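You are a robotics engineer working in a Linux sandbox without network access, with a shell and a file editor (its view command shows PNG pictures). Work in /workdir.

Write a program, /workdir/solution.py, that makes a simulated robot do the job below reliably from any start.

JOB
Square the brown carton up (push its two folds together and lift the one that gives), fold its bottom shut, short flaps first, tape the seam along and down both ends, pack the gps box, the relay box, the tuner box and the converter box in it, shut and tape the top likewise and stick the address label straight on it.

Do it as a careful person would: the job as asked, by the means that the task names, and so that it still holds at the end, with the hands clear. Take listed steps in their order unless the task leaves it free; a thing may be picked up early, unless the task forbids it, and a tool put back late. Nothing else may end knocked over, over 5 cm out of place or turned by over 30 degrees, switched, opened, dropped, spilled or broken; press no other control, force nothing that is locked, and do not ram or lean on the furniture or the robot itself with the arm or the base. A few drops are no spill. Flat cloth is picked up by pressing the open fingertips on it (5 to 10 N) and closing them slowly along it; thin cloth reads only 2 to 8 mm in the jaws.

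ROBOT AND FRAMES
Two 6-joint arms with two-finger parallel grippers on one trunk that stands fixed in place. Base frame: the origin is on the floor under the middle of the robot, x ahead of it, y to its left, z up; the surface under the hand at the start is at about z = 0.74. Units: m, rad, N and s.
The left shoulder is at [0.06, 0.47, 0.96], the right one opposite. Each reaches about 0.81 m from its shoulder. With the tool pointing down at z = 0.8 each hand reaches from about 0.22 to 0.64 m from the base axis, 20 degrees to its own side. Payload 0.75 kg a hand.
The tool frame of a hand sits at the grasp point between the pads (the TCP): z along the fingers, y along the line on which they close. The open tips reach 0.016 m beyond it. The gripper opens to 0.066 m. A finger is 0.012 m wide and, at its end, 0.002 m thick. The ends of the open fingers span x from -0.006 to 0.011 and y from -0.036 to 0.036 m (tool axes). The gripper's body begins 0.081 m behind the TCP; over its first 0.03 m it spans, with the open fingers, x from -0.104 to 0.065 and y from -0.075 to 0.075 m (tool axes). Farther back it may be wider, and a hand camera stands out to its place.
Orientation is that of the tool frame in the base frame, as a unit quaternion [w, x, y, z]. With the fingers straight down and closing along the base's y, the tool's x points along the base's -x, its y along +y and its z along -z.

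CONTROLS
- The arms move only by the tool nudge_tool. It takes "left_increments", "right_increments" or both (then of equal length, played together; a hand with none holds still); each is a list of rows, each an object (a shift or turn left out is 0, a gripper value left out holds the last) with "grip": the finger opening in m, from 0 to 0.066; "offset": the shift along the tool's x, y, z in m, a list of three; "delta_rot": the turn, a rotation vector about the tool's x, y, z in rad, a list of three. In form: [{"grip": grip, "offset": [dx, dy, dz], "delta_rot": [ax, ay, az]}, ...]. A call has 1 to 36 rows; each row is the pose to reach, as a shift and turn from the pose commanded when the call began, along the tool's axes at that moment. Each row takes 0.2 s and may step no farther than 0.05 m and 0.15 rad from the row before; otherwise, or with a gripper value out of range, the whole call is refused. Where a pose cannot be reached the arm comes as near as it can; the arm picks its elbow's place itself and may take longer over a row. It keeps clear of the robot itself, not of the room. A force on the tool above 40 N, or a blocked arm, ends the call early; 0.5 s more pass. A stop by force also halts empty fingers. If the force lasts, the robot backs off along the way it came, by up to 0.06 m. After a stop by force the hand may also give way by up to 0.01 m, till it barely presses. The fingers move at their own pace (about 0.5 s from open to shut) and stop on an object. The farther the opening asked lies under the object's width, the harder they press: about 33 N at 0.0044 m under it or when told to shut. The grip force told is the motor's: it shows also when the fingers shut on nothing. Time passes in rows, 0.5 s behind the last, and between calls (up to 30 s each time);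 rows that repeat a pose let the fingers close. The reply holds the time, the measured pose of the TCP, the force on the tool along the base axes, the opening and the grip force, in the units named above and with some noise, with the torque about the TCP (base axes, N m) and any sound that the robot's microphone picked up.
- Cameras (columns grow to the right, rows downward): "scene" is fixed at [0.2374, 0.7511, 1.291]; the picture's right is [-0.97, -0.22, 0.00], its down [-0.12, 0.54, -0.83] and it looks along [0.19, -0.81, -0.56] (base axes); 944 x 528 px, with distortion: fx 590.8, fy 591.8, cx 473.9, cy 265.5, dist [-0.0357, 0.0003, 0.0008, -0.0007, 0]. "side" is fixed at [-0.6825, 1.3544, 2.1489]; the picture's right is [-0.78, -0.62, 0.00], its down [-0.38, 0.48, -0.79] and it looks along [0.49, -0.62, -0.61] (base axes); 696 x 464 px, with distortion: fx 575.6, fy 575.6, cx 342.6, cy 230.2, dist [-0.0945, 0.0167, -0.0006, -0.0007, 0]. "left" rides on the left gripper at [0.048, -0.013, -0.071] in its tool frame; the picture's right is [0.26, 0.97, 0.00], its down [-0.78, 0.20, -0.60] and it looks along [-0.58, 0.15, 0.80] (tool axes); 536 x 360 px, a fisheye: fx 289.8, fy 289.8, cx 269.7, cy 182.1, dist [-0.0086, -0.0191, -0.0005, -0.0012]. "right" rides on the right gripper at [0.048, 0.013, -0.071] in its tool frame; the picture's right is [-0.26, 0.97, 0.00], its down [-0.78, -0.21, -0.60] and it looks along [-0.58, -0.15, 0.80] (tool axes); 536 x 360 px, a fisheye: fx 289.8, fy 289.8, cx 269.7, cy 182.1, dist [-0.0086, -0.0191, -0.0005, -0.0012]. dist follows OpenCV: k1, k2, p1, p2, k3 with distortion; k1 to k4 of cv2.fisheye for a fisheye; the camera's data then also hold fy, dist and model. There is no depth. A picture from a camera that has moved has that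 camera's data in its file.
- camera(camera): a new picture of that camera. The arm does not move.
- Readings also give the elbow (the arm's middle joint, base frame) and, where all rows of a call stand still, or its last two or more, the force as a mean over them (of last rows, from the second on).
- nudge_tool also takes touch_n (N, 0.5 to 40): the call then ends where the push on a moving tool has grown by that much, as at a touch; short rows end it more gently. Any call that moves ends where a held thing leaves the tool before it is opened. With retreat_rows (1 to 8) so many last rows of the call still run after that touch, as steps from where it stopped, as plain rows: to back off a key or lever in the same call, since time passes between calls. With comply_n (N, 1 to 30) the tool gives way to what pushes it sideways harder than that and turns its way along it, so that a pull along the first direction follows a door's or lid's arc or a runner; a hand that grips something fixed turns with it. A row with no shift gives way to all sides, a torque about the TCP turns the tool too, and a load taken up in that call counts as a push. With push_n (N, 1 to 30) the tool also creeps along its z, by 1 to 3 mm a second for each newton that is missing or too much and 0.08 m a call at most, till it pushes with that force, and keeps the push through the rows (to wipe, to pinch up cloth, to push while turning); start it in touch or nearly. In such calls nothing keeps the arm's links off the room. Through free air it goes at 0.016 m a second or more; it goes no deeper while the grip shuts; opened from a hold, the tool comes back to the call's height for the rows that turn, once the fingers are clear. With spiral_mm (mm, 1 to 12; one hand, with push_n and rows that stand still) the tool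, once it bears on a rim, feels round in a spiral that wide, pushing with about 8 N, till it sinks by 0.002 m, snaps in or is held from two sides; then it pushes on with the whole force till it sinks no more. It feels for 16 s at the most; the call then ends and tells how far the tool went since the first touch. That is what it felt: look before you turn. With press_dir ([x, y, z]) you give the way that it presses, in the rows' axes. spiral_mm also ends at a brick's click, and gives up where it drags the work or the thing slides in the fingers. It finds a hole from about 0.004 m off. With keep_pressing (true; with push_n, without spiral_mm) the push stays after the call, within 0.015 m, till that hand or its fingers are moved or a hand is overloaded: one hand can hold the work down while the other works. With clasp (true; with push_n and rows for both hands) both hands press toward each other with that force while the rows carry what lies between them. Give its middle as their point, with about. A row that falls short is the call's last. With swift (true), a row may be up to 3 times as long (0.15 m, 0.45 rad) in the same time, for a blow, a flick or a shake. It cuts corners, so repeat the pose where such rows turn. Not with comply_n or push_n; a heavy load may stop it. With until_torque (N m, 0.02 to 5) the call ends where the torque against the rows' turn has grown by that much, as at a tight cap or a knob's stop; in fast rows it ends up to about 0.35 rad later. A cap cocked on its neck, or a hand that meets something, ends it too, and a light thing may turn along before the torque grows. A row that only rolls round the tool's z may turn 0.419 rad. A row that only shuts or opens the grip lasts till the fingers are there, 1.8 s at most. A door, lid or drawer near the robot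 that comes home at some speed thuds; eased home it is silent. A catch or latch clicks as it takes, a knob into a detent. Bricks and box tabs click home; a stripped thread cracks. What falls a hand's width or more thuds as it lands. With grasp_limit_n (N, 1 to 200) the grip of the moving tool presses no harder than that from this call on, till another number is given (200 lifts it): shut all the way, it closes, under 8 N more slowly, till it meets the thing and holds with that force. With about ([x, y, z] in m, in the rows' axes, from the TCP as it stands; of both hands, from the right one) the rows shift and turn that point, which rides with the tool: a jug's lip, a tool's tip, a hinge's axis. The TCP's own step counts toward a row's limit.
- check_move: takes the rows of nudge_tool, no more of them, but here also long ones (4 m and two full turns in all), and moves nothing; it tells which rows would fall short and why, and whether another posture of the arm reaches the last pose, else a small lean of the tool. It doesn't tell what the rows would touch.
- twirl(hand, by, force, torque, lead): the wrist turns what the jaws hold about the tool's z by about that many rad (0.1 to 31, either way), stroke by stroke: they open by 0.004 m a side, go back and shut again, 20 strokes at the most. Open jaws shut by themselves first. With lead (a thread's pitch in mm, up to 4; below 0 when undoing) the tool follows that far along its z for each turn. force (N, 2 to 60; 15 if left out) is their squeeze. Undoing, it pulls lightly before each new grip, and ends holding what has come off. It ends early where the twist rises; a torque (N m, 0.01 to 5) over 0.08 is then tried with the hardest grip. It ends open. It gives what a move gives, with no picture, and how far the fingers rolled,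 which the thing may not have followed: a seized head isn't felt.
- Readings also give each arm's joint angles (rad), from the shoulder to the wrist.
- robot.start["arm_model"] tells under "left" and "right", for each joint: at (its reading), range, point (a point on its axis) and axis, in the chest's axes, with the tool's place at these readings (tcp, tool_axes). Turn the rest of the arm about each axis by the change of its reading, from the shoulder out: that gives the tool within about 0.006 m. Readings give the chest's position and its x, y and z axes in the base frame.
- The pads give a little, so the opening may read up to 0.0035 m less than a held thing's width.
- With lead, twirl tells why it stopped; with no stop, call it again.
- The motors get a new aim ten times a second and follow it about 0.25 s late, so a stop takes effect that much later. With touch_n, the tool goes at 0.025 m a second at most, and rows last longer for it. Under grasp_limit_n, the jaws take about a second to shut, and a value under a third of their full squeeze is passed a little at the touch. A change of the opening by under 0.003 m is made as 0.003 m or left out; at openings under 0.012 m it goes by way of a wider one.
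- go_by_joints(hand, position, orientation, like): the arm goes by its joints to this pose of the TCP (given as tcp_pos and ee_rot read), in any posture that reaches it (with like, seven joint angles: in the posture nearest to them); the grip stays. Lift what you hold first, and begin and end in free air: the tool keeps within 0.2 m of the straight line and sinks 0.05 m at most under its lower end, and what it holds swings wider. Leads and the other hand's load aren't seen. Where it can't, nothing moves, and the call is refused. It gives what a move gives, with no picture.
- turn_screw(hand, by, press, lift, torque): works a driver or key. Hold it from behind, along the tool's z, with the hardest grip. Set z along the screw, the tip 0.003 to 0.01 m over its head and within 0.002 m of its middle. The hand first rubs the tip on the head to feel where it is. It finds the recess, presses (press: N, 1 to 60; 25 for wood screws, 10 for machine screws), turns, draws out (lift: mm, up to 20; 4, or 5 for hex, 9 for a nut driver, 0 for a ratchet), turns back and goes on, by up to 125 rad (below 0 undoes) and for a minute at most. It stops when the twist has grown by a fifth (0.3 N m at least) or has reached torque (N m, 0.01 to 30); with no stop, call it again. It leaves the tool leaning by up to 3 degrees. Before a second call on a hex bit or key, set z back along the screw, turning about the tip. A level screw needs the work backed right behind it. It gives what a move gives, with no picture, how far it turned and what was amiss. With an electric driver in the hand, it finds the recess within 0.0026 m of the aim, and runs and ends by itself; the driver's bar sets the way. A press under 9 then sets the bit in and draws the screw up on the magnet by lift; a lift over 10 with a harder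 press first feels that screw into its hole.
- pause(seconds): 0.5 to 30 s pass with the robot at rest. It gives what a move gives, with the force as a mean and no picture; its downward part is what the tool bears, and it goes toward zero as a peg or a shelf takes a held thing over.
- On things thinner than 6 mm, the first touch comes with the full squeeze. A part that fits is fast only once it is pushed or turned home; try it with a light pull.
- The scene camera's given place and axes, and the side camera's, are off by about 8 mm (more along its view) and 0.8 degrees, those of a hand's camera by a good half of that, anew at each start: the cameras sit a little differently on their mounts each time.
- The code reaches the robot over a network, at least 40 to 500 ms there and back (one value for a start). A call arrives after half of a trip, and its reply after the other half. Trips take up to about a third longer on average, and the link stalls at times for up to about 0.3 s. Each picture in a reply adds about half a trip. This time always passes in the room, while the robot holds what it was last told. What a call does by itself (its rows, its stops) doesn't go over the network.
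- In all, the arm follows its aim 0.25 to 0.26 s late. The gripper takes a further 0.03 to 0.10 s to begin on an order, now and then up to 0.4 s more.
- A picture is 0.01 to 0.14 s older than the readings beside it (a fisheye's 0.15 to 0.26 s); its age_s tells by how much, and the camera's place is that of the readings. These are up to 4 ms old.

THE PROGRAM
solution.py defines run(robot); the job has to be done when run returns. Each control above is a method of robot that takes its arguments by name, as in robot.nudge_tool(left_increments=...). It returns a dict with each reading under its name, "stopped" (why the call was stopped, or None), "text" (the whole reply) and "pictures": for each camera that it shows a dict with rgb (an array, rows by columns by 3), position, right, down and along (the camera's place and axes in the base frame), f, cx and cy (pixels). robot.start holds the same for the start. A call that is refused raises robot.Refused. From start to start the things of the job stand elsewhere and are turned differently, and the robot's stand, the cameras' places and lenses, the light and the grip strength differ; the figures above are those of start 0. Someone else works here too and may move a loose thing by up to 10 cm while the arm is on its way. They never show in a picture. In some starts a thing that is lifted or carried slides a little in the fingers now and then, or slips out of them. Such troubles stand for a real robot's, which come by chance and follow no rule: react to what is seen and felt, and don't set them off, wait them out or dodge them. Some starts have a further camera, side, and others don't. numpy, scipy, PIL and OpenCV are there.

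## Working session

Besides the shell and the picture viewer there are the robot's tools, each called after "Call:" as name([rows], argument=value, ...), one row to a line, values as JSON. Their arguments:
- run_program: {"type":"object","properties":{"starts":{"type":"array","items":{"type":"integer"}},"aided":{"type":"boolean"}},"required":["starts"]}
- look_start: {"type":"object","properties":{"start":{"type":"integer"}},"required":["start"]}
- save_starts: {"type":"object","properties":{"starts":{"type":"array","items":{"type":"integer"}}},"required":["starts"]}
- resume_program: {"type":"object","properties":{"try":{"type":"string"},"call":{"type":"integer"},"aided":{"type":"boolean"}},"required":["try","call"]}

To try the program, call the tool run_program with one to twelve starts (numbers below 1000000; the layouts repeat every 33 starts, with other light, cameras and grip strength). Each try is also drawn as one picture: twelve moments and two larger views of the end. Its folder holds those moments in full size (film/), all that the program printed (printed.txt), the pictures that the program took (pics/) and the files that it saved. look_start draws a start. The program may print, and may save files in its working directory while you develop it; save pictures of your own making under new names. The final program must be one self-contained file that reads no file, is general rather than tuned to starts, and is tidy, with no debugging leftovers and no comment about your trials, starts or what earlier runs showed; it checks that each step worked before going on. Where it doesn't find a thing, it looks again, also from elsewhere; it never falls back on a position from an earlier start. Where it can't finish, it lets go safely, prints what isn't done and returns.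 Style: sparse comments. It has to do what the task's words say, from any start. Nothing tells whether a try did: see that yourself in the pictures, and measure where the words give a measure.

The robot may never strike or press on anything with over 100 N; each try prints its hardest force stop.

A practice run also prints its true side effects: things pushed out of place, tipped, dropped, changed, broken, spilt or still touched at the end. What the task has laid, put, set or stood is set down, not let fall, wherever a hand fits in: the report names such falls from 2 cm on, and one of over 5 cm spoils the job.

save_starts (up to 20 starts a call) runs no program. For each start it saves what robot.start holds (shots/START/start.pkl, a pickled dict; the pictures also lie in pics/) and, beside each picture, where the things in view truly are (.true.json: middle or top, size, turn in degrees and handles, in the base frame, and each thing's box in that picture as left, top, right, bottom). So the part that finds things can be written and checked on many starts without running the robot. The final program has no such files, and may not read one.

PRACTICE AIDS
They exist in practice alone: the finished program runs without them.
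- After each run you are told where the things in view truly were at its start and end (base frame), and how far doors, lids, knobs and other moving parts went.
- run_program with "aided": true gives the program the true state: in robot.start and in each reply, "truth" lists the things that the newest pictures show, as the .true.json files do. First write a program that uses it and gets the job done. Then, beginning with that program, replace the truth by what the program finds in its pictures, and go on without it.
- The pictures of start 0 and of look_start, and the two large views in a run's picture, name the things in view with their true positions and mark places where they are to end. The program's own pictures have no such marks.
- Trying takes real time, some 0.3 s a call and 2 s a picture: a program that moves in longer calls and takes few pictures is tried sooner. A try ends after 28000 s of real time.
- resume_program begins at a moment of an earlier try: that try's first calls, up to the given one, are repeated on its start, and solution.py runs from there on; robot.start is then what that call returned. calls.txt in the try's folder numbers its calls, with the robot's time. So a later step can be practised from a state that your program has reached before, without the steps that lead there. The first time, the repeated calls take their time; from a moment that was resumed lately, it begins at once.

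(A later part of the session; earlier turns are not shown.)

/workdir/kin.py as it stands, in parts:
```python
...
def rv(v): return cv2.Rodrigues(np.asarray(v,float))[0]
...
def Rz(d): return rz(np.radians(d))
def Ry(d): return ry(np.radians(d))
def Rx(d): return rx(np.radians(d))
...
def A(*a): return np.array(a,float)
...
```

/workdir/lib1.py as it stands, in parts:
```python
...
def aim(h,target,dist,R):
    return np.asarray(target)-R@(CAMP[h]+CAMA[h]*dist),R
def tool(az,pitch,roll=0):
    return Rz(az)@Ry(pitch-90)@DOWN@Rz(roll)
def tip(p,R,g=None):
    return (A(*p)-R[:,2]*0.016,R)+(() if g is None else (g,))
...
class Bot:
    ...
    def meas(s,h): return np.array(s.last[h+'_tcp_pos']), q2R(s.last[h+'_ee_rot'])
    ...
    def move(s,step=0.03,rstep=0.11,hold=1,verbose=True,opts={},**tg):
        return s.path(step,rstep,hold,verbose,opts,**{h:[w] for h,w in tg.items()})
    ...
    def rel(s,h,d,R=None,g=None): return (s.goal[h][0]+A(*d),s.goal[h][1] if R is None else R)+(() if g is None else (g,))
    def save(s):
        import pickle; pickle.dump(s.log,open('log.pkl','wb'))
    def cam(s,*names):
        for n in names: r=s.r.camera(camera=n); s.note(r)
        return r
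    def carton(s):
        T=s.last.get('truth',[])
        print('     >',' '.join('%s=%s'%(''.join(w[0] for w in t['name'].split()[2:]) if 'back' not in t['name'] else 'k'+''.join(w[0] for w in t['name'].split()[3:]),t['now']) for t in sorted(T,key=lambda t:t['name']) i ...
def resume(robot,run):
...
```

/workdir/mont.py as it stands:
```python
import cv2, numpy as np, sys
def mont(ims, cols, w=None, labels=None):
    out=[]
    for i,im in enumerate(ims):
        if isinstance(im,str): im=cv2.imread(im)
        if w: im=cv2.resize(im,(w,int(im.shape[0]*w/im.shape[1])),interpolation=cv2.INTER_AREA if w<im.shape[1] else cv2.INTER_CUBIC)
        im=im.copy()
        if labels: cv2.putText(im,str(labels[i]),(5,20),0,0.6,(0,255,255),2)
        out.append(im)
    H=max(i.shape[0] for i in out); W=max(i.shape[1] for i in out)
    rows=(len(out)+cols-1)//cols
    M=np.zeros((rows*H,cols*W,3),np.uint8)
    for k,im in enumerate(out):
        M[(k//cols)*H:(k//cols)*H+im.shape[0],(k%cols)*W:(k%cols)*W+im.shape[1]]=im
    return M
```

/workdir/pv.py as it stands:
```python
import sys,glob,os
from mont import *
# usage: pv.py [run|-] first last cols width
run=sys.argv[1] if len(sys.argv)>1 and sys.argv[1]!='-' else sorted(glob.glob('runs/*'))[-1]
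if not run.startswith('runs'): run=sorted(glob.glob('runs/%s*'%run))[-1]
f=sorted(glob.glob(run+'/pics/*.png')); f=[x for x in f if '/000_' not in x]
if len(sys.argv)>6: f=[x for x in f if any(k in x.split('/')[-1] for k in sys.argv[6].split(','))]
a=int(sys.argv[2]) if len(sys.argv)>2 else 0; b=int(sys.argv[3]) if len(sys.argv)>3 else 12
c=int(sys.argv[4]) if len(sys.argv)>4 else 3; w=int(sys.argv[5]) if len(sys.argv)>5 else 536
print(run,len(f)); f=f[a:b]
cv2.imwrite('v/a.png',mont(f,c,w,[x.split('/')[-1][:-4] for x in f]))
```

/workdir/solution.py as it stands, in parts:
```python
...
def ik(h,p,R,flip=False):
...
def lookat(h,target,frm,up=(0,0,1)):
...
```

View /workdir/v/a.png

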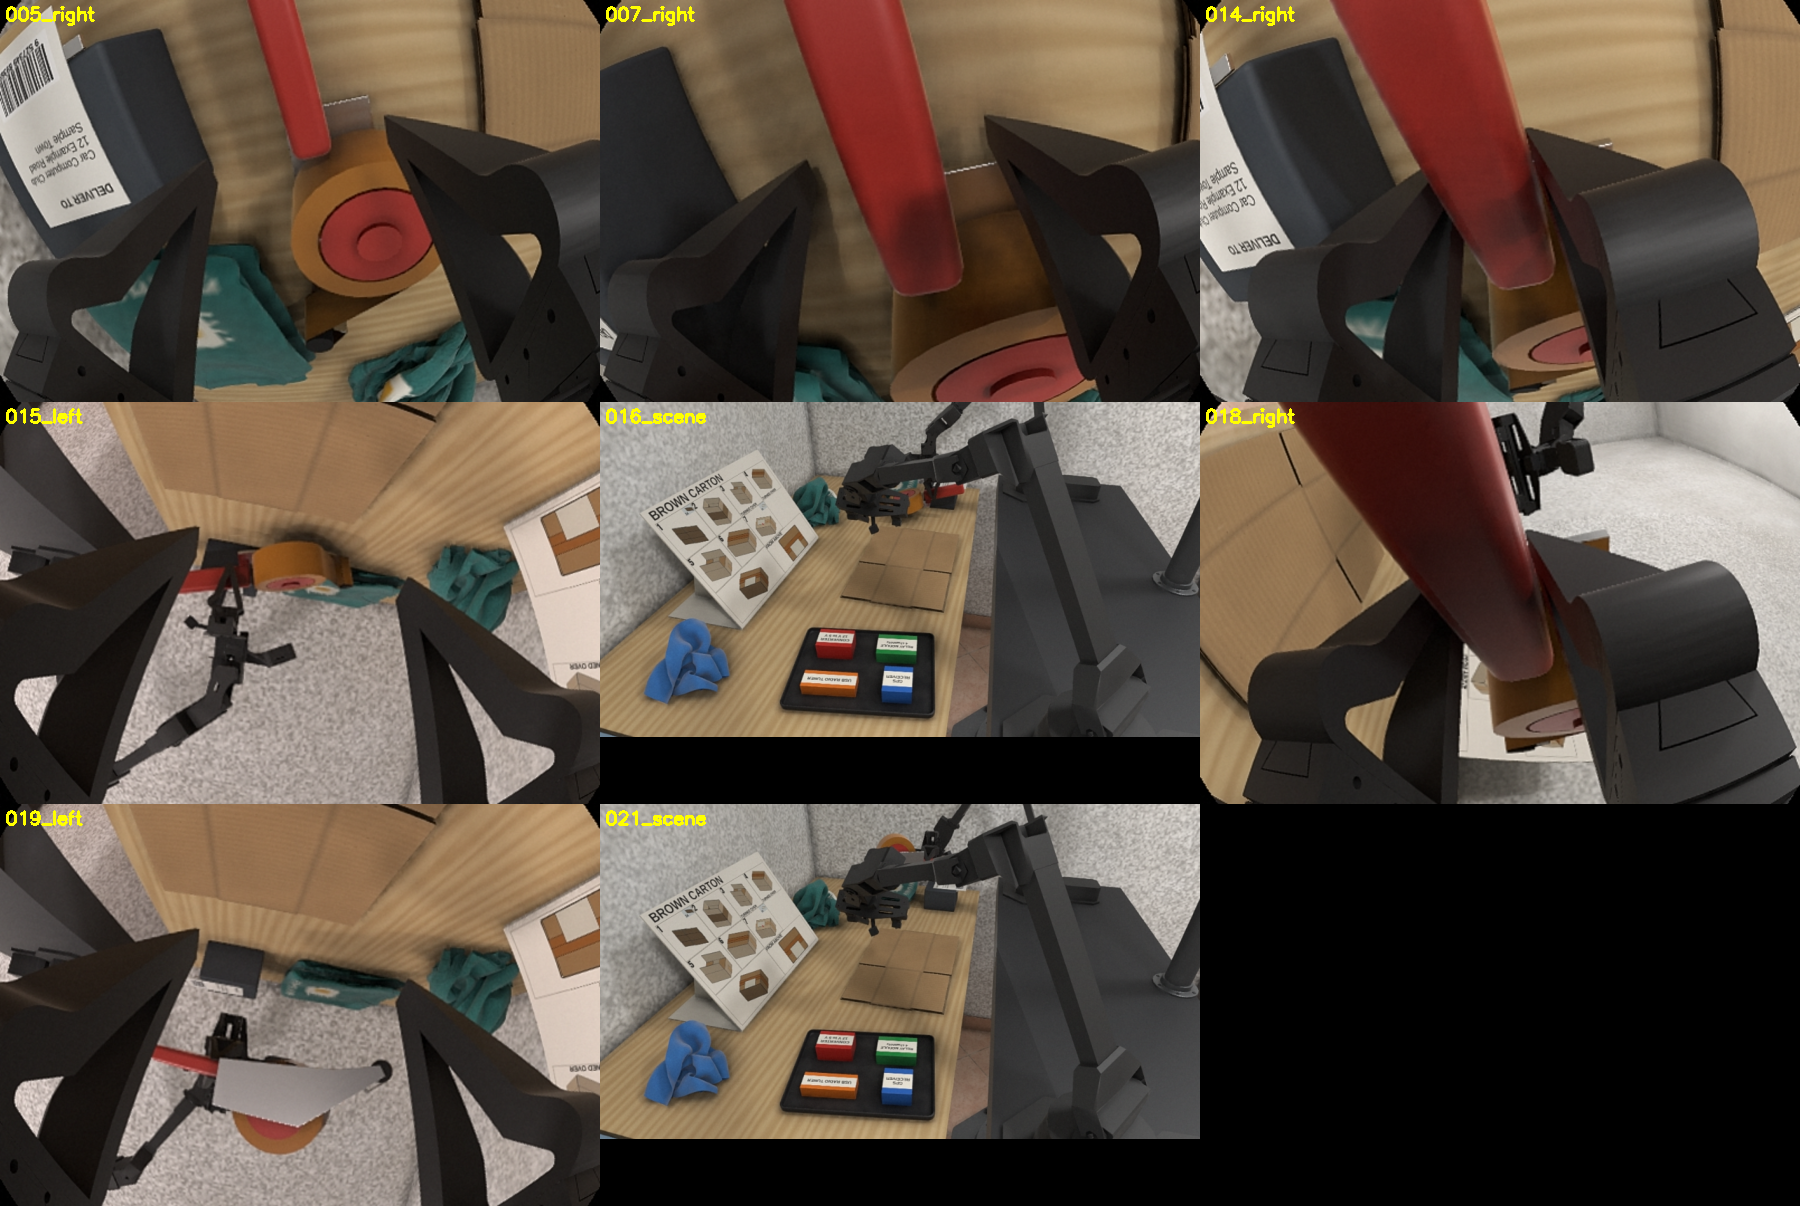

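```bash
cd /workdir; cat >> lib1.py <<'E'
GC=A(-0.141,0.050,0); GH=A(-0.235,0.033,0)
def gunpose(b,R0):
    from scipy.optimize import least_squares
    t=next(t for t in b.last['truth'] if t['name']=='red tape gun'); c=A(*t['centre']); d=c-A(*t['handles'][0])
    def f(x):
        R=rv(x)@R0; y=np.radians(t['yaw'])
        return np.r_[(R@(GC-GH)-d)/0.096,np.arccos(np.clip(R[2,2],-1,1))-np.radians(t['tilt']),0.3*(R[1,0]*np.cos(y)-R[0,0]*np.sin(y)),0.01*x]
    R=rv(least_squares(f,np.zeros(3)+0.01).x)@R0
    return c-R@GC,R
def gunR(az,el):
    "head trails; az = heading from handle to head; el = handle elevation"
    return Rz(az)@Ry(el)@Rx(90)
class Gun:
    def __init__(s,b,R0):
        s.b=b; s.update(R0)
    def update(s,R0=None):
        p,R=s.b.meas('right'); g,G=gunpose(s.b,R@s.R if R0 is None else R0); s.p=R.T@(g-p); s.R=R.T@G
        print('     > roller',g,'az %.1f el %.1f lean %.1f'%(np.degrees(np.arctan2(G[0,2],-G[1,2])),np.degrees(np.arctan2(-G[2,0],G[2,1])),np.degrees(np.arcsin(G[2,2]))),'in tool',s.p,'T',s.b.last['right_wrist_torque'])
    def at(s,p,G):
        R=G@s.R.T; return A(*p)-R@s.p,R
E
cat > e2.py <<'E'
def run(robot):
    b=resume(robot,'019')
    b.cam('left')
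    b.move(left=tip((0.42,-0.01,0.80),tool(-90,50),0.066))
    g=Gun(b,gunR(23,0))
    b.move(left=tip((0.42,-0.01,0.745),tool(-90,50)),right=g.at((0.52,-0.16,0.80),gunR(0,40))); b.cam('left'); g.update()
    b.move(right=g.at((0.52,-0.16,0.775),gunR(0,40))); g.update()
    for i in range(4):
        b.move(step=0.004,right=b.rel('right',(0,0,-0.006))); g.update()
    b.cam('left','right')
    for i in range(4):
        b.move(step=0.005,right=b.rel('right',(-0.03,0,0))); g.update(); b.carton()
        print([t['name'] for t in b.last['truth'] if 'carton' not in t['name']])
    b.cam('left','right','scene')
    b.save()
E
./mk e2.py
```

```text
(no output)
```

Call:
resume_program(try="runs/019_start0", call=14, aided=true)

```text
start 0: the program ran to its end; ended at 44 s after 18 calls; force stops 0; side effects: pc carton left is still touched; pc gun is still touched; picture: runs/020_start0/film.png
truly, at the start (base frame, m): brown carton middle [0.408, -0.013, 0.742], turned -90.0 degrees; gps box middle [0.335, 0.333, 0.76], turned -81.0 degrees; brown carton inside top [0.363, -0.013, 0.818], turned -90.0 degrees; relay box middle [0.357, 0.245, 0.757], turned -81.0 degrees; tuner box middle [0.456, 0.355, 0.756], turned -81.0 degrees; converter box middle [0.477, 0.264, 0.762], turned -81.0 degrees; address label middle [0.342, -0.528, 0.815], turned -90.0 degrees; black order tray middle [0.409, 0.299, 0.747], turned -81.0 degrees; brown carton front bottom flap middle [0.319, -0.013, 0.742], turned to 0.0 degrees (shut 90.0, open 0.0); brown carton left wall middle [0.408, 0.022, 0.748], turned to 2.0 degrees (shut 90.0, open 0.0); brown carton left bottom flap middle [0.323, 0.022, 0.748], turned to 0.0 degrees (shut 90.0, open 0.0);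 brown carton back bottom flap middle [0.319, -0.163, 0.751], turned to 0.0 degrees (shut 90.0, open 0.0); brown carton left top flap middle [0.493, 0.022, 0.748], turned to 0.0 degrees (shut 90.0, open 0.0); brown carton back wall middle [0.408, -0.163, 0.751], turned to 178.0 degrees (shut 90.0, open 0.0); brown carton front top flap middle [0.497, -0.013, 0.742], turned to 0.0 degrees (shut 90.0, open 0.0); brown carton back top flap middle [0.497, -0.163, 0.751], turned to 0.0 degrees (shut 90.0, open 0.0)
truly, at the end (base frame, m): brown carton middle [0.413, -0.022, 0.742], turned -90.0 degrees; gps box middle [0.335, 0.333, 0.76], turned -81.0 degrees; brown carton inside top [0.368, -0.022, 0.818], turned -90.0 degrees; relay box middle [0.357, 0.245, 0.757], turned -81.0 degrees; tuner box middle [0.456, 0.355, 0.756], turned -81.0 degrees; converter box middle [0.477, 0.264, 0.762], turned -81.0 degrees; address label middle [0.342, -0.528, 0.815], turned -90.0 degrees; brown carton left wall middle [0.412, 0.013, 0.748], turned to 2.0 degrees (shut 90.0, open 0.0); red tape gun middle [0.336, -0.16, 0.888], turned -2.0 degrees; brown carton left top flap middle [0.497, 0.014, 0.748], turned to 0.0 degrees (shut 90.0, open 0.0); brown carton front top flap middle [0.501, -0.021, 0.742], turned to 0.0 degrees (shut 90.0, open 0.0); brown carton left bottom flap middle [0.327, 0.013, 0.748], turned to 0.0 degrees (shut 90.0, open 0.0); brown carton front bottom flap middle [0.324, -0.022, 0.742], turned to 0.1 degrees (shut 90.0, open 0.0); brown carton back bottom flap middle [0.324, -0.172, 0.751], turned to 0.0 degrees (shut 90.0, open 0.0); brown carton back wall middle [0.413, -0.172, 0.751], turned to 178.0 degrees (shut 90.0, open 0.0); brown carton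 back top flap middle [0.502, -0.171, 0.75], turned to 0.5 degrees (shut 90.0, open 0.0)
truly, parts that move: brown carton front bottom flap turns from 90 (shut) to 0 (open) degrees: 0 at the start, 0 to 0.1 on the way, 0.1 at the end; brown carton left wall turns from 90 (shut) to 0 (open) degrees: 2 at the start, 2 to 2 on the way, 2 at the end; brown carton left bottom flap turns from 90 (shut) to 0 (open) degrees: 0 at the start, 0 to 0 on the way, 0 at the end; brown carton back bottom flap turns from 90 (shut) to 0 (open) degrees: 0 at the start, 0 to 0 on the way, 0 at the end; brown carton left top flap turns from 90 (shut) to 0 (open) degrees: 0 at the start, 0 to 0 on the way, 0 at the end; brown carton back wall turns from 90 (shut) to 0 (open) degrees: 178 at the start, 178 to 178 on the way, 178 at the end; brown carton front top flap turns from 90 (shut) to 0 (open) degrees: 0 at the start, 0 to 0 on the way, 0 at the end; brown carton back top flap turns from 90 (shut) to 0 (open) degrees: 0 at the start, 0 to 0.6 on the way, 0.5 at the end
in tool [-0.1789 -0.0043  0.083 ] T [-0.12, 0.31, 0.01]
  r t 30.1 p [ 0.3804 -0.1566  0.9026] err [ 0.6  0.  -1.7] rerr [-0.1  1.  -0.1] F [-0.1, -0.1, -1.2] w 0.0218
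     > roller [ 0.5218 -0.1628  0.7649] az -1.4 el 40.9 lean -0.0 in tool [-0.18   -0.0037  0.0811] T [-0.16, 0.17, -0.02]
  r t 31.5 p [ 0.3809 -0.1564  0.8989] err [1.1 0.2 0.6] rerr [-0.3 -0.6  0.3] F [-0.6, 0.9, 1.5] w 0.0218
     > roller [ 0.5282 -0.1628  0.7655] az -1.3 el 39.0 lean -0.0 in tool [-0.1815 -0.0021  0.0811] T [-0.16, -0.08, 0.02]
  r t 32.8 p [ 0.381  -0.1562  0.895 ] err [1.2 0.4 2.7] rerr [-0.4 -1.8  0.6] F [-1.2, -0.4, 4.0] w 0.0218
     > roller [ 0.5306 -0.161   0.7639] az -0.7 el 37.9 lean 0.0 in tool [-0.1812 -0.003   0.0821] T [-0.13, -0.35, -0.04]
  r t 34.1 p [ 0.3802 -0.1553  0.89  ] err [0.4 1.3 3.7] rerr [-0.6 -3.   1.2] F [-2.3, -1.1, 5.3] w 0.0218
     > roller [ 0.5352 -0.16    0.7641] az -0.7 el 35.7 lean 0.0 in tool [-0.1825  0.0002  0.0813] T [-0.05, -0.63, -0.04]
  r t 36.9 p [ 0.3528 -0.1561  0.8903] err [3.  0.5 4. ] rerr [-0.2 -2.9  0.6] F [4.0, 1.5, -1.9] w 0.0218
     > roller [ 0.5104 -0.163   0.7659] az -1.3 el 35.2 lean -0.0 in tool [-0.1841  0.0033  0.0803] T [-0.12, -0.47, 0.06]
     > ktf=0.6 kw=178.0 lw=2.0 [([0.412, -0.022, 0.742], -90.0, 0)]
['gps box', 'relay box', 'tuner box', 'converter box', 'address label', 'red tape gun']
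  r t 39.1 p [ 0.3235 -0.1547  0.8902] err [3.7 1.9 3.9] rerr [-0.2 -2.9  0.5] F [4.0, 1.7, -2.2] w 0.0218
     > roller [ 0.4814 -0.1629  0.7659] az -1.9 el 35.2 lean -0.0 in tool [-0.1847  0.0038  0.0794] T [-0.11, -0.46, 0.05]
     > kw=178.0 lw=2.0 [([0.412, -0.022, 0.742], -90.0, 0)]
['gps box', 'relay box', 'tuner box', 'converter box', 'address label', 'red tape gun']
  r t 41.2 p [ 0.2935 -0.1549  0.8902] err [3.7 1.7 3.9] rerr [-0.2 -2.9  0.6] F [3.3, 2.1, -3.8] w 0.0218
     > roller [ 0.4524 -0.163   0.7659] az -2.0 el 35.2 lean 0.0 in tool [-0.1855  0.0042  0.0796] T [-0.1, -0.37, 0.05]
     > kw=178.0 lw=2.0 [([0.412, -0.022, 0.742], -90.0, 0)]
['gps box', 'relay box', 'tuner box', 'converter box', 'address label', 'red tape gun']
  r t 43.4 p [ 0.2632 -0.1544  0.891 ] err [3.4 2.2 4.7] rerr [-0.2 -2.7  0.5] F [2.6, 1.7, -2.7] w 0.0218
     > roller [ 0.4222 -0.162   0.7651] az -2.0 el 35.7 lean 0.0 in tool [-0.1861  0.004   0.0809] T [-0.12, -0.37, 0.05]
     > kw=178.0 lw=2.0 [([0.413, -0.022, 0.742], -90.0, 0)]
['gps box', 'relay box', 'tuner box', 'converter box', 'address label', 'red tape gun']
```

```bash
cd /workdir; head -12 $(ls -d runs/* | tail -1)/printed.txt; python3 pv.py - 0 12 3 600
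```

```text
  l t 24.5 p [0.4197 0.0017 0.8113] err [-0.3  1.4 -1. ] rerr [ 0.2 -0.3 -0.2] F [0.9, 0.3, 1.5] w 0.0659
     > roller [ 0.5781 -0.2317  0.9313] az 22.8 el -1.3 lean -3.0 in tool [-0.1943 -0.0054  0.0679] T [-0.19, 0.29, -0.03]
  l t 27.1 p [ 0.4255 -0.0065  0.7716] err [ 5.5 -6.8 14.3] rerr [-1.5 -0.   0.7] F [-3.1, 5.7, 14.2] w 0.0659
  r t 27.1 p [ 0.3751 -0.1471  0.9394] err [-0.2  0.4 -6.5] rerr [-0.4  1.8 -0.2] F [0.2, -0.5, -7.7] w 0.0218
     > roller [ 0.5065 -0.1412  0.7956] az 3.0 el 43.6 lean -1.0 in tool [-0.1766 -0.0059  0.0822] T [0.01, 0.28, 0.13]
  r t 28.8 p [ 0.3798 -0.1565  0.9068] err [ 0.   0.1 -3.5] rerr [-0.4  1.9  0. ] F [0.7, -0.2, -1.7] w 0.0218
     > roller [ 0.5185 -0.1609  0.7666] az -0.7 el 41.9 lean 0.0 in tool [-0.1789 -0.0043  0.083 ] T [-0.12, 0.31, 0.01]
  r t 30.1 p [ 0.3804 -0.1566  0.9026] err [ 0.6  0.  -1.7] rerr [-0.1  1.  -0.1] F [-0.1, -0.1, -1.2] w 0.0218
     > roller [ 0.5218 -0.1628  0.7649] az -1.4 el 40.9 lean -0.0 in tool [-0.18   -0.0037  0.0811] T [-0.16, 0.17, -0.02]
  r t 31.5 p [ 0.3809 -0.1564  0.8989] err [1.1 0.2 0.6] rerr [-0.3 -0.6  0.3] F [-0.6, 0.9, 1.5] w 0.0218
     > roller [ 0.5282 -0.1628  0.7655] az -1.3 el 39.0 lean -0.0 in tool [-0.1815 -0.0021  0.0811] T [-0.16, -0.08, 0.02]
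  r t 32.8 p [ 0.381  -0.1562  0.895 ] err [1.2 0.4 2.7] rerr [-0.4 -1.8  0.6] F [-1.2, -0.4, 4.0] w 0.0218
runs/020_start0 7
```

View /workdir/v/a.png

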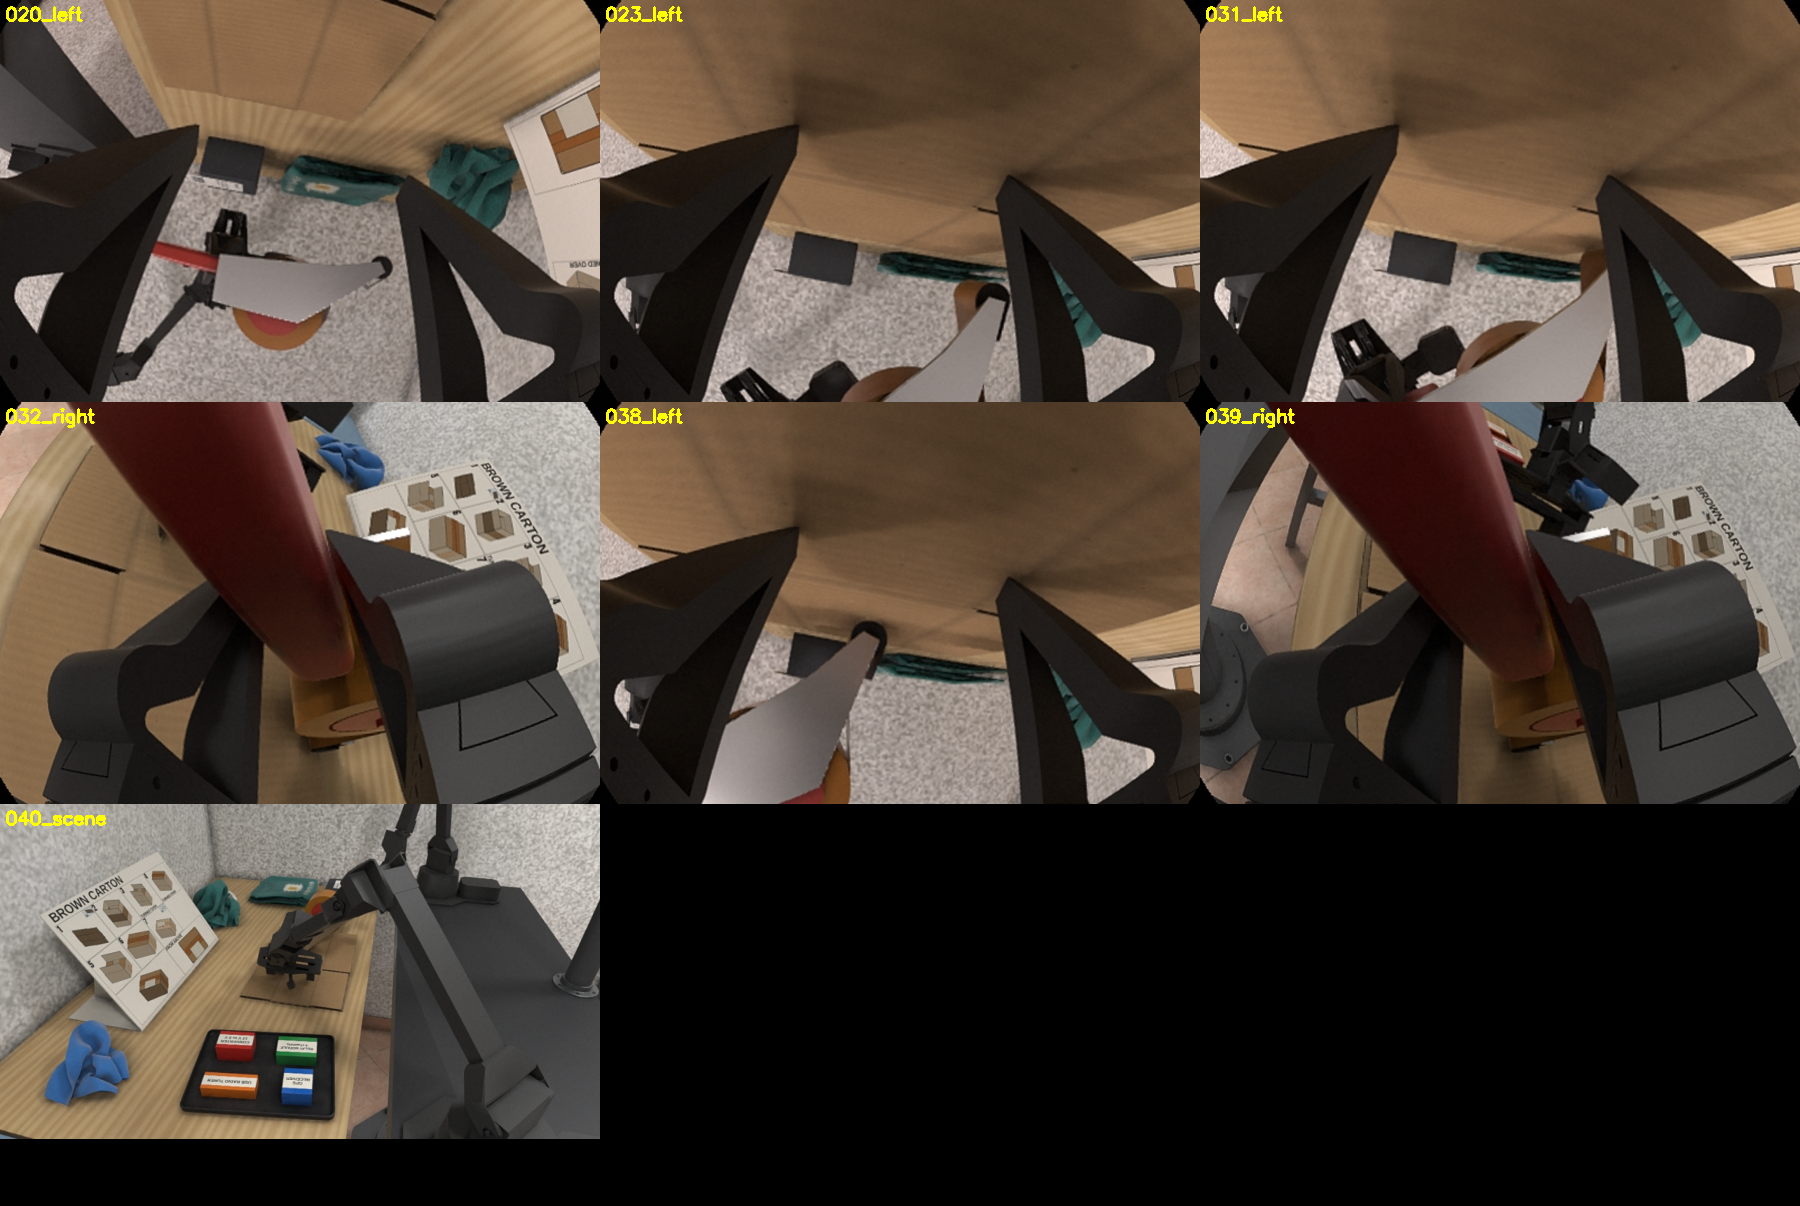

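```bash
cd /workdir; tail -4 runs/020_start0/calls.txt; cat > e2.py <<'E'
def run(robot):
    b=resume(robot,'020')
    b.cam('left')
    g=Gun(b,gunR(0,35))
    hold=b.goal['left']
    b.move(left=b.rel('left',(0,0,0.05)))
    b.move(left=aim('left',(0.47,-0.16,0.75),0.2,tool(-90,25,180)) if 0 else aim('left',(0.47,-0.16,0.75),0.2,tool(-90,35,90)))
    b.cam('left')
    b.move(left=tip((0.44,-0.06,0.79),tool(-90,45))); b.cam('left')
    b.move(left=tip((0.44,-0.06,0.750),tool(-90,45)))
    for el in (50,70,90,105,120,130,140,150):
        b.move(step=0.015,right=g.at((0.422,-0.162,0.762),gunR(-2,el))); g.update(); b.carton()
        if el in (90,120,140,150): b.cam('left')
    b.move(step=0.01,right=b.rel('right',(-0.02,0,0))); g.update(); b.carton(); b.cam('left')
    b.move(step=0.01,right=b.rel('right',(-0.02,0,0.03))); g.update(); b.carton(); b.cam('left')
    b.save()
E
./mk e2.py
```

```text
29 43.4 s nudge_tool
30 43.6 s camera
31 43.9 s camera
32 44.2 s camera
```

```bash
cd /workdir; ./mk e2.py
```

```text
(no output)
```

Call:
resume_program(try="runs/020_start0", call=29, aided=true)

```text
start 0: the program crashed; ended at 45 s after 2 calls; force stops 0; side effects: pc gun is still touched; picture: runs/021_start0/film.png
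truly, at the start (base frame, m): brown carton middle [0.408, -0.013, 0.742], turned -90.0 degrees; gps box middle [0.335, 0.333, 0.76], turned -81.0 degrees; brown carton inside top [0.363, -0.013, 0.818], turned -90.0 degrees; relay box middle [0.357, 0.245, 0.757], turned -81.0 degrees; tuner box middle [0.456, 0.355, 0.756], turned -81.0 degrees; converter box middle [0.477, 0.264, 0.762], turned -81.0 degrees; address label middle [0.342, -0.528, 0.815], turned -90.0 degrees; black order tray middle [0.409, 0.299, 0.747], turned -81.0 degrees; brown carton front bottom flap middle [0.319, -0.013, 0.742], turned to 0.0 degrees (shut 90.0, open 0.0); brown carton left wall middle [0.408, 0.022, 0.748], turned to 2.0 degrees (shut 90.0, open 0.0); brown carton left bottom flap middle [0.323, 0.022, 0.748], turned to 0.0 degrees (shut 90.0, open 0.0); brown carton back bottom flap middle [0.319, -0.163, 0.751], turned to 0.0 degrees (shut 90.0, open 0.0); brown carton left top flap middle [0.493, 0.022, 0.748], turned to 0.0 degrees (shut 90.0, open 0.0); brown carton back wall middle [0.408, -0.163, 0.751], turned to 178.0 degrees (shut 90.0, open 0.0); brown carton front top flap middle [0.497, -0.013, 0.742], turned to 0.0 degrees (shut 90.0, open 0.0); brown carton back top flap middle [0.497, -0.163, 0.751], turned to 0.0 degrees (shut 90.0, open 0.0)
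truly, at the end (base frame, m): brown carton middle [0.412, -0.022, 0.746], turned -90.0 degrees; gps box middle [0.335, 0.333, 0.76], turned -81.0 degrees; brown carton inside top [0.368, -0.025, 0.822], turned -90.0 degrees; relay box middle [0.357, 0.245, 0.757], turned -81.0 degrees; tuner box middle [0.456, 0.355, 0.756], turned -81.0 degrees; converter box middle [0.477, 0.264, 0.762], turned -81.0 degrees; address label middle [0.342, -0.528, 0.815], turned -90.0 degrees; brown carton left wall middle [0.412, 0.013, 0.753], turned to 2.0 degrees (shut 90.0, open 0.0); red tape gun middle [0.336, -0.16, 0.888], turned -2.0 degrees; brown carton left top flap middle [0.497, 0.014, 0.753], turned to 0.0 degrees (shut 90.0, open 0.0); brown carton left bottom flap middle [0.327, 0.013, 0.753], turned to 0.0 degrees (shut 90.0, open 0.0); brown carton front top flap middle [0.501, -0.021, 0.746], turned to 0.0 degrees (shut 90.0, open 0.0); brown carton front bottom flap middle [0.323, -0.022, 0.746], turned to 0.1 degrees (shut 90.0, open 0.0); brown carton back bottom flap middle [0.324, -0.172, 0.749], turned to 0.0 degrees (shut 90.0, open 0.0); brown carton back wall middle [0.413, -0.172, 0.749], turned to 178.0 degrees (shut 90.0, open 0.0); brown carton back top flap middle [0.502, -0.171, 0.749], turned to 0.4 degrees (shut 90.0, open 0.0)
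truly, parts that move: brown carton front bottom flap turns from 90 (shut) to 0 (open) degrees: 0 at the start, 0 to 0.1 on the way, 0.1 at the end; brown carton left wall turns from 90 (shut) to 0 (open) degrees: 2 at the start, 2 to 2 on the way, 2 at the end; brown carton left bottom flap turns from 90 (shut) to 0 (open) degrees: 0 at the start, 0 to 0 on the way, 0 at the end; brown carton back bottom flap turns from 90 (shut) to 0 (open) degrees: 0 at the start, 0 to 0 on the way, 0 at the end; brown carton left top flap turns from 90 (shut) to 0 (open) degrees: 0 at the start, 0 to 0 on the way, 0 at the end; brown carton back wall turns from 90 (shut) to 0 (open) degrees: 178 at the start, 178 to 178 on the way, 178 at the end; brown carton front top flap turns from 90 (shut) to 0 (open) degrees: 0 at the start, 0 to 0 on the way, 0 at the end; brown carton back top flap turns from 90 (shut) to 0 (open) degrees: 0 at the start, 0 to 0.4 on the way, 0.4 at the end
     > roller [ 0.4222 -0.162   0.7651] az -2.0 el 35.7 lean 0.0 in tool [-0.186   0.0038  0.0809] T [-0.11, -0.39, 0.02]
  l t 45.1 p [0.4175 0.0017 0.8004] err [-2.5  1.4 -6.9] rerr [ 0.5  0.5 -0.1] F [3.6, -2.9, -2.7] w 0.0659
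Traceback (most recent call last):
  File "solution.py", line 194, in run
    b.move(left=aim('left',(0.47,-0.16,0.75),0.2,tool(-90,25,180)) if 0 else aim('left',(0.47,-0.16,0.75),0.2,tool(-90,35,90)))
    ~~~~~~^^^^^^^^^^^^^^^^^^^^^^^^^^^^^^^^^^^^^^^^^^^^^^^^^^^^^^^^^^^^^^^^^^^^^^^^^^^^^^^^^^^^^^^^^^^^^^^^^^^^^^^^^^^^^^^^^^^^^
  File "solution.py", line 128, in move
    return s.path(step,rstep,hold,verbose,opts,**{h:[w] for h,w in tg.items()})
           ~~~~~~^^^^^^^^^^^^^^^^^^^^^^^^^^^^^^^^^^^^^^^^^^^^^^^^^^^^^^^^^^^^^^
  File "solution.py", line 126, in path
    return s.play(rows,verbose,**opts)
           ~~~~~~^^^^^^^^^^^^^^^^^^^^^
  File "solution.py", line 98, in play
    s.goal[h]=(p,R); s.cmd[h]=p,R=s.comp(h,p,R)
                                  ~~~~~~^^^^^^^
  File "solution.py", line 87, in comp
    if q is None or margin(q)<0: raise Unreachable('%s %s %s'%(h,p,q))
                                 ^^^^^^^^^^^^^^^^^^^^^^^^^^^^^^^^^^^^^
<run_path>.Unreachable: left [ 0.5223 -0.0669  0.7898] [ 0.6891  1.2717  0.5769  0.9514  0.8339 -2.7349]
```

```bash
cd /workdir; head -16 $(ls -d runs/* | tail -1)/printed.txt; python3 pv.py - 0 12 3 600
```

```text
     > roller [ 0.4222 -0.162   0.7651] az -2.0 el 35.7 lean 0.0 in tool [-0.186   0.0038  0.0809] T [-0.11, -0.39, 0.02]
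  l t 45.1 p [0.4175 0.0017 0.8004] err [-2.5  1.4 -6.9] rerr [ 0.5  0.5 -0.1] F [3.6, -2.9, -2.7] w 0.0659
Traceback (most recent call last):
  File "solution.py", line 194, in run
    b.move(left=aim('left',(0.47,-0.16,0.75),0.2,tool(-90,25,180)) if 0 else aim('left',(0.47,-0.16,0.75),0.2,tool(-90,35,90)))
    ~~~~~~^^^^^^^^^^^^^^^^^^^^^^^^^^^^^^^^^^^^^^^^^^^^^^^^^^^^^^^^^^^^^^^^^^^^^^^^^^^^^^^^^^^^^^^^^^^^^^^^^^^^^^^^^^^^^^^^^^^^^
  File "solution.py", line 128, in move
    return s.path(step,rstep,hold,verbose,opts,**{h:[w] for h,w in tg.items()})
           ~~~~~~^^^^^^^^^^^^^^^^^^^^^^^^^^^^^^^^^^^^^^^^^^^^^^^^^^^^^^^^^^^^^^
  File "solution.py", line 126, in path
    return s.play(rows,verbose,**opts)
           ~~~~~~^^^^^^^^^^^^^^^^^^^^^
runs/021_start0 1
```

View /workdir/v/a.png

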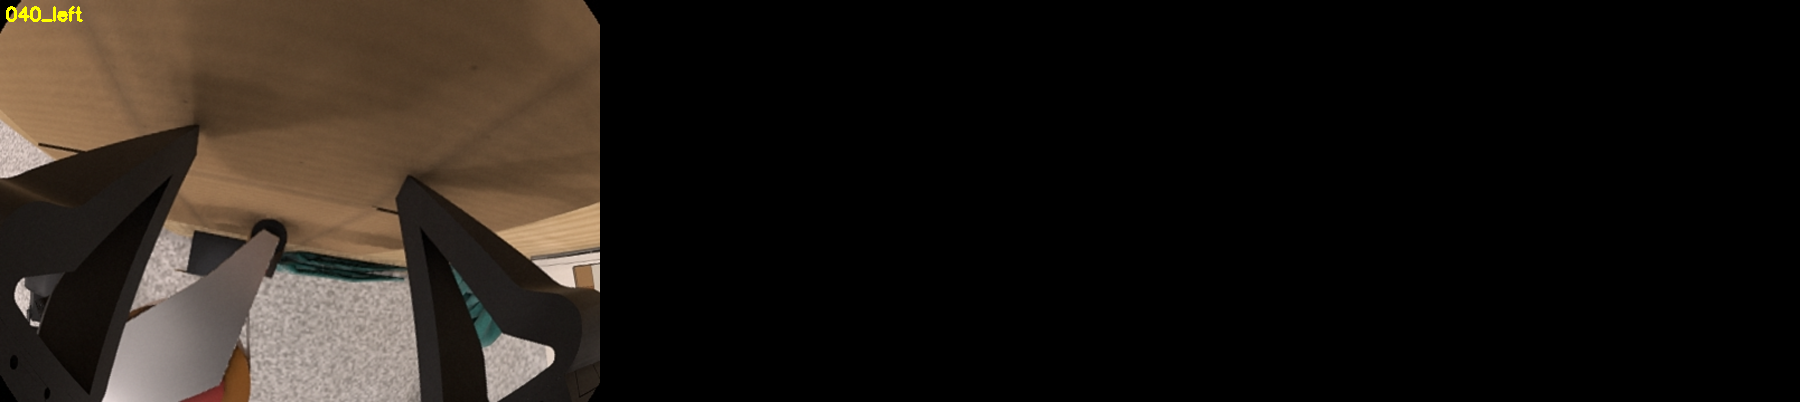

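```bash
cd /workdir; python3 - <<'E'
s=open('e2.py').read()
a=s.index("    b.move(left=aim('left'"); e=s.index("\n",a)
s=s[:a]+"    b.move(left=lookat('left',(0.47,-0.16,0.75),(0.47,0.0,0.90)))"+s[e:]
open('e2.py','w').write(s)
E
./mk e2.py; python3 -c "
exec(open('solution.py').read())
p,R=lookat('left',(0.47,-0.16,0.75),(0.47,0.0,0.90)); print(p,R,ik('left',p,R))"
```

```text
[ 0.4724 -0.0622  0.8397] [[ 0.7452  0.4943  0.4476]
 [ 0.648  -0.6951 -0.3113]
 [ 0.1572  0.522  -0.8383]] [ 0.9687  0.9615  0.8644 -0.275   0.7883 -1.3604]
```

Call:
resume_program(try="runs/020_start0", call=29, aided=true)

```text
start 0: the program crashed; ended at 65 s after 15 calls; force stops 0; side effects: pc carton left is still touched; pc gun is still touched; picture: runs/022_start0/film.png
truly, at the start (base frame, m): brown carton middle [0.408, -0.013, 0.742], turned -90.0 degrees; gps box middle [0.335, 0.333, 0.76], turned -81.0 degrees; brown carton inside top [0.363, -0.013, 0.818], turned -90.0 degrees; relay box middle [0.357, 0.245, 0.757], turned -81.0 degrees; tuner box middle [0.456, 0.355, 0.756], turned -81.0 degrees; converter box middle [0.477, 0.264, 0.762], turned -81.0 degrees; address label middle [0.342, -0.528, 0.815], turned -90.0 degrees; black order tray middle [0.409, 0.299, 0.747], turned -81.0 degrees; brown carton front bottom flap middle [0.319, -0.013, 0.742], turned to 0.0 degrees (shut 90.0, open 0.0); brown carton left wall middle [0.408, 0.022, 0.748], turned to 2.0 degrees (shut 90.0, open 0.0); brown carton left bottom flap middle [0.323, 0.022, 0.748], turned to 0.0 degrees (shut 90.0, open 0.0); brown carton back bottom flap middle [0.319, -0.163, 0.751], turned to 0.0 degrees (shut 90.0, open 0.0); brown carton left top flap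 middle [0.493, 0.022, 0.748], turned to 0.0 degrees (shut 90.0, open 0.0); brown carton back wall middle [0.408, -0.163, 0.751], turned to 178.0 degrees (shut 90.0, open 0.0); brown carton front top flap middle [0.497, -0.013, 0.742], turned to 0.0 degrees (shut 90.0, open 0.0); brown carton back top flap middle [0.497, -0.163, 0.751], turned to 0.0 degrees (shut 90.0, open 0.0)
truly, at the end (base frame, m): brown carton middle [0.416, -0.027, 0.742], turned -90.0 degrees; gps box middle [0.335, 0.333, 0.76], turned -81.0 degrees; brown carton inside top [0.372, -0.027, 0.818], turned -90.0 degrees; relay box middle [0.357, 0.245, 0.757], turned -81.0 degrees; tuner box middle [0.456, 0.355, 0.756], turned -81.0 degrees; converter box middle [0.477, 0.264, 0.762], turned -81.0 degrees; address label middle [0.342, -0.528, 0.815], turned -90.0 degrees; brown carton left wall middle [0.416, 0.008, 0.748], turned to 2.0 degrees (shut 90.0, open 0.0); brown carton front top flap middle [0.505, -0.027, 0.742], turned to 0.0 degrees (shut 90.0, open 0.0); red tape gun middle [0.549, -0.168, 0.839], turned 179.0 degrees; brown carton left top flap middle [0.501, 0.008, 0.748], turned to 0.0 degrees (shut 90.0, open 0.0); brown carton front bottom flap middle [0.327, -0.027, 0.742], turned to 0.1 degrees (shut 90.0, open 0.0); brown carton back wall middle [0.416, -0.177, 0.751], turned to 178.0 degrees (shut 90.0, open 0.0); brown carton left bottom flap middle [0.331, 0.008, 0.748], turned to 0.0 degrees (shut 90.0, open 0.0); brown carton back top flap middle [0.505, -0.177, 0.75], turned to 0.5 degrees (shut 90.0, open 0.0); brown carton back bottom flap middle [0.327, -0.177, 0.751], turned to 0.0 degrees (shut 90.0, open 0.0)
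truly, parts that move: brown carton front bottom flap turns from 90 (shut) to 0 (open) degrees: 0 at the start, 0 to 0.1 on the way, 0.1 at the end; brown carton left wall turns from 90 (shut) to 0 (open) degrees: 2 at the start, 2 to 2 on the way, 2 at the end; brown carton left bottom flap turns from 90 (shut) to 0 (open) degrees: 0 at the start, 0 to 0 on the way, 0 at the end; brown carton back bottom flap turns from 90 (shut) to 0 (open) degrees: 0 at the start, 0 to 0 on the way, 0 at the end; brown carton left top flap turns from 90 (shut) to 0 (open) degrees: 0 at the start, 0 to 0 on the way, 0 at the end; brown carton back wall turns from 90 (shut) to 0 (open) degrees: 178 at the start, 178 to 178 on the way, 178 at the end; brown carton front top flap turns from 90 (shut) to 0 (open) degrees: 0 at the start, 0 to 0 on the way, 0 at the end; brown carton back top flap turns from 90 (shut) to 0 (open) degrees: 0 at the start, 0 to 0.5 on the way, 0.5 at the end
] az -0.0 el 71.3 lean -0.0 in tool [-0.1659 -0.0141  0.0837] T [-0.01, 0.09, -0.08]
     > kw=178.0 lw=2.0 [([0.416, -0.027, 0.742], -90.0, 0)]
  r t 59.2 p [ 0.4418 -0.1626  0.9471] err [-0.3 -0.6 -0.2] rerr [ 0.1  1.  -0.5] F [-4.8, -1.1, 1.0] w 0.0218
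     > roller [ 0.4096 -0.1661  0.7646] az 0.1 el 91.8 lean 0.0 in tool [-0.1661 -0.0229  0.0788] T [-0.02, 0.23, -0.09]
     > kw=178.0 lw=2.0 [([0.416, -0.027, 0.742], -90.0, 0)]
  r t 61.3 p [ 0.4942 -0.1616  0.9301] err [-0.9 -0.5 -2.2] rerr [-0.   1.5 -0.3] F [-4.8, -1.1, 0.1] w 0.0218
     > roller [ 0.4122 -0.1647  0.7646] az -2.8 el 106.9 lean 1.0 in tool [-0.1663 -0.0277  0.0755] T [0.1, 0.28, -0.13]
     > kw=178.0 lw=2.0 [([0.416, -0.027, 0.742], -90.0, 0)]
  r t 63.0 p [ 0.5382 -0.1621  0.9013] err [-1.1 -0.3 -3.4] rerr [-0.7  1.7 -0.2] F [-6.6, -0.6, -0.6] w 0.0218
     > roller [ 0.4124 -0.1721  0.7634] az 1.5 el 121.7 lean 0.0 in tool [-0.1712 -0.0315  0.0682] T [0.05, 0.38, -0.09]
     > kw=178.0 lw=2.0 [([0.416, -0.027, 0.742], -90.0, 0)]
  r t 64.9 p [ 0.5679 -0.1605  0.8809] err [ 1.2 -0.1  0.5] rerr [-0.4  0.9 -0.4] F [-8.2, -2.5, 3.8] w 0.0218
     > roller [ 0.4187 -0.163   0.7656] az -2.7 el 131.1 lean 1.0 in tool [-0.1729 -0.0337  0.0673] T [0.03, 0.26, -0.08]
     > kw=178.0 lw=2.0 [([0.416, -0.027, 0.742], -90.0, 0)]
Traceback (most recent call last):
  File "solution.py", line 199, in run
    b.move(step=0.015,right=g.at((0.422,-0.162,0.762),gunR(-2,el))); g.update(); b.carton()
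    ~~~~~~^^^^^^^^^^^^^^^^^^^^^^^^^^^^^^^^^^^^^^^^^^^^^^^^^^^^^^^^^
  File "solution.py", line 128, in move
    return s.path(step,rstep,hold,verbose,opts,**{h:[w] for h,w in tg.items()})
           ~~~~~~^^^^^^^^^^^^^^^^^^^^^^^^^^^^^^^^^^^^^^^^^^^^^^^^^^^^^^^^^^^^^^
  File "solution.py", line 126, in path
    return s.play(rows,verbose,**opts)
           ~~~~~~^^^^^^^^^^^^^^^^^^^^^
  File "solution.py", line 98, in play
    s.goal[h]=(p,R); s.cmd[h]=p,R=s.comp(h,p,R)
                                  ~~~~~~^^^^^^^
  File "solution.py", line 87, in comp
    if q is None or margin(q)<0: raise Unreachable('%s %s %s'%(h,p,q))
                                 ^^^^^^^^^^^^^^^^^^^^^^^^^^^^^^^^^^^^^
<run_path>.Unreachable: right [ 0.5871 -0.1601  0.853 ] [0.2174 1.2252 0.6446 1.2459 1.5123 2.2242]
```

```bash
cd /workdir; head -16 $(ls -d runs/* | tail -1)/printed.txt; python3 pv.py - 1 12 3 600
```

```text
     > roller [ 0.4222 -0.162   0.7651] az -2.0 el 35.7 lean 0.0 in tool [-0.186   0.0038  0.0809] T [-0.11, -0.39, 0.02]
  l t 45.1 p [0.4172 0.0015 0.8003] err [-2.8  1.2 -7. ] rerr [ 0.7  0.6 -0.4] F [3.3, -3.7, -2.4] w 0.0659
  l t 48.2 p [ 0.4727 -0.0621  0.8374] err [ 0.3  0.1 -2.3] rerr [ 0.3  0.1 -0. ] F [-4.8, 6.9, 0.1] w 0.0659
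  l t 52.0 p [ 0.4403 -0.0466  0.7919] err [ 0.3  2.1 -9.4] rerr [ 1.   0.3 -0.2] F [4.4, -3.8, -1.5] w 0.0659
  l t 53.6 p [ 0.4446 -0.0517  0.7733] err [ 4.6 -3.  12. ] rerr [-1.1  0.2  0.7] F [-5.6, 9.3, 14.5] w 0.0659
  r t 55.4 p [ 0.2999 -0.1564  0.9227] err [ 0.8 -0.6 -0.6] rerr [-0.1  0.1 -0.3] F [0.0, -0.3, -6.0] w 0.0218
     > roller [ 0.4119 -0.1546  0.765 ] az -0.1 el 51.0 lean -1.0 in tool [-0.1737 -0.0024  0.0851] T [0.07, 0.02, 0.02]
     > kw=178.0 lw=2.0 [([0.416, -0.026, 0.742], -90.0, 0)]
  r t 57.3 p [ 0.3674 -0.1603  0.9473] err [-0.1 -1.  -0.3] rerr [-0.1  0.2  0. ] F [-5.4, -1.6, -0.4] w 0.0218
     > roller [ 0.408  -0.161   0.7654] az -0.0 el 71.3 lean -0.0 in tool [-0.1659 -0.0141  0.0837] T [-0.01, 0.09, -0.08]
     > kw=178.0 lw=2.0 [([0.416, -0.027, 0.742], -90.0, 0)]
  r t 59.2 p [ 0.4418 -0.1626  0.9471] err [-0.3 -0.6 -0.2] rerr [ 0.1  1.  -0.5] F [-4.8, -1.1, 1.0] w 0.0218
     > roller [ 0.4096 -0.1661  0.7646] az 0.1 el 91.8 lean 0.0 in tool [-0.1661 -0.0229  0.0788] T [-0.02, 0.23, -0.09]
     > kw=178.0 lw=2.0 [([0.416, -0.027, 0.742], -90.0, 0)]
  r t 61.3 p [ 0.4942 -0.1616  0.9301] err [-0.9 -0.5 -2.2] rerr [-0.   1.5 -0.3] F [-4.8, -1.1, 0.1] w 0.0218
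     > roller [ 0.4122 -0.1647  0.7646] az -2.8 el 106.9 lean 1.0 in tool [-0.1663 -0.0277  0.0755] T [0.1, 0.28, -0.13]
runs/022_start0 5
```

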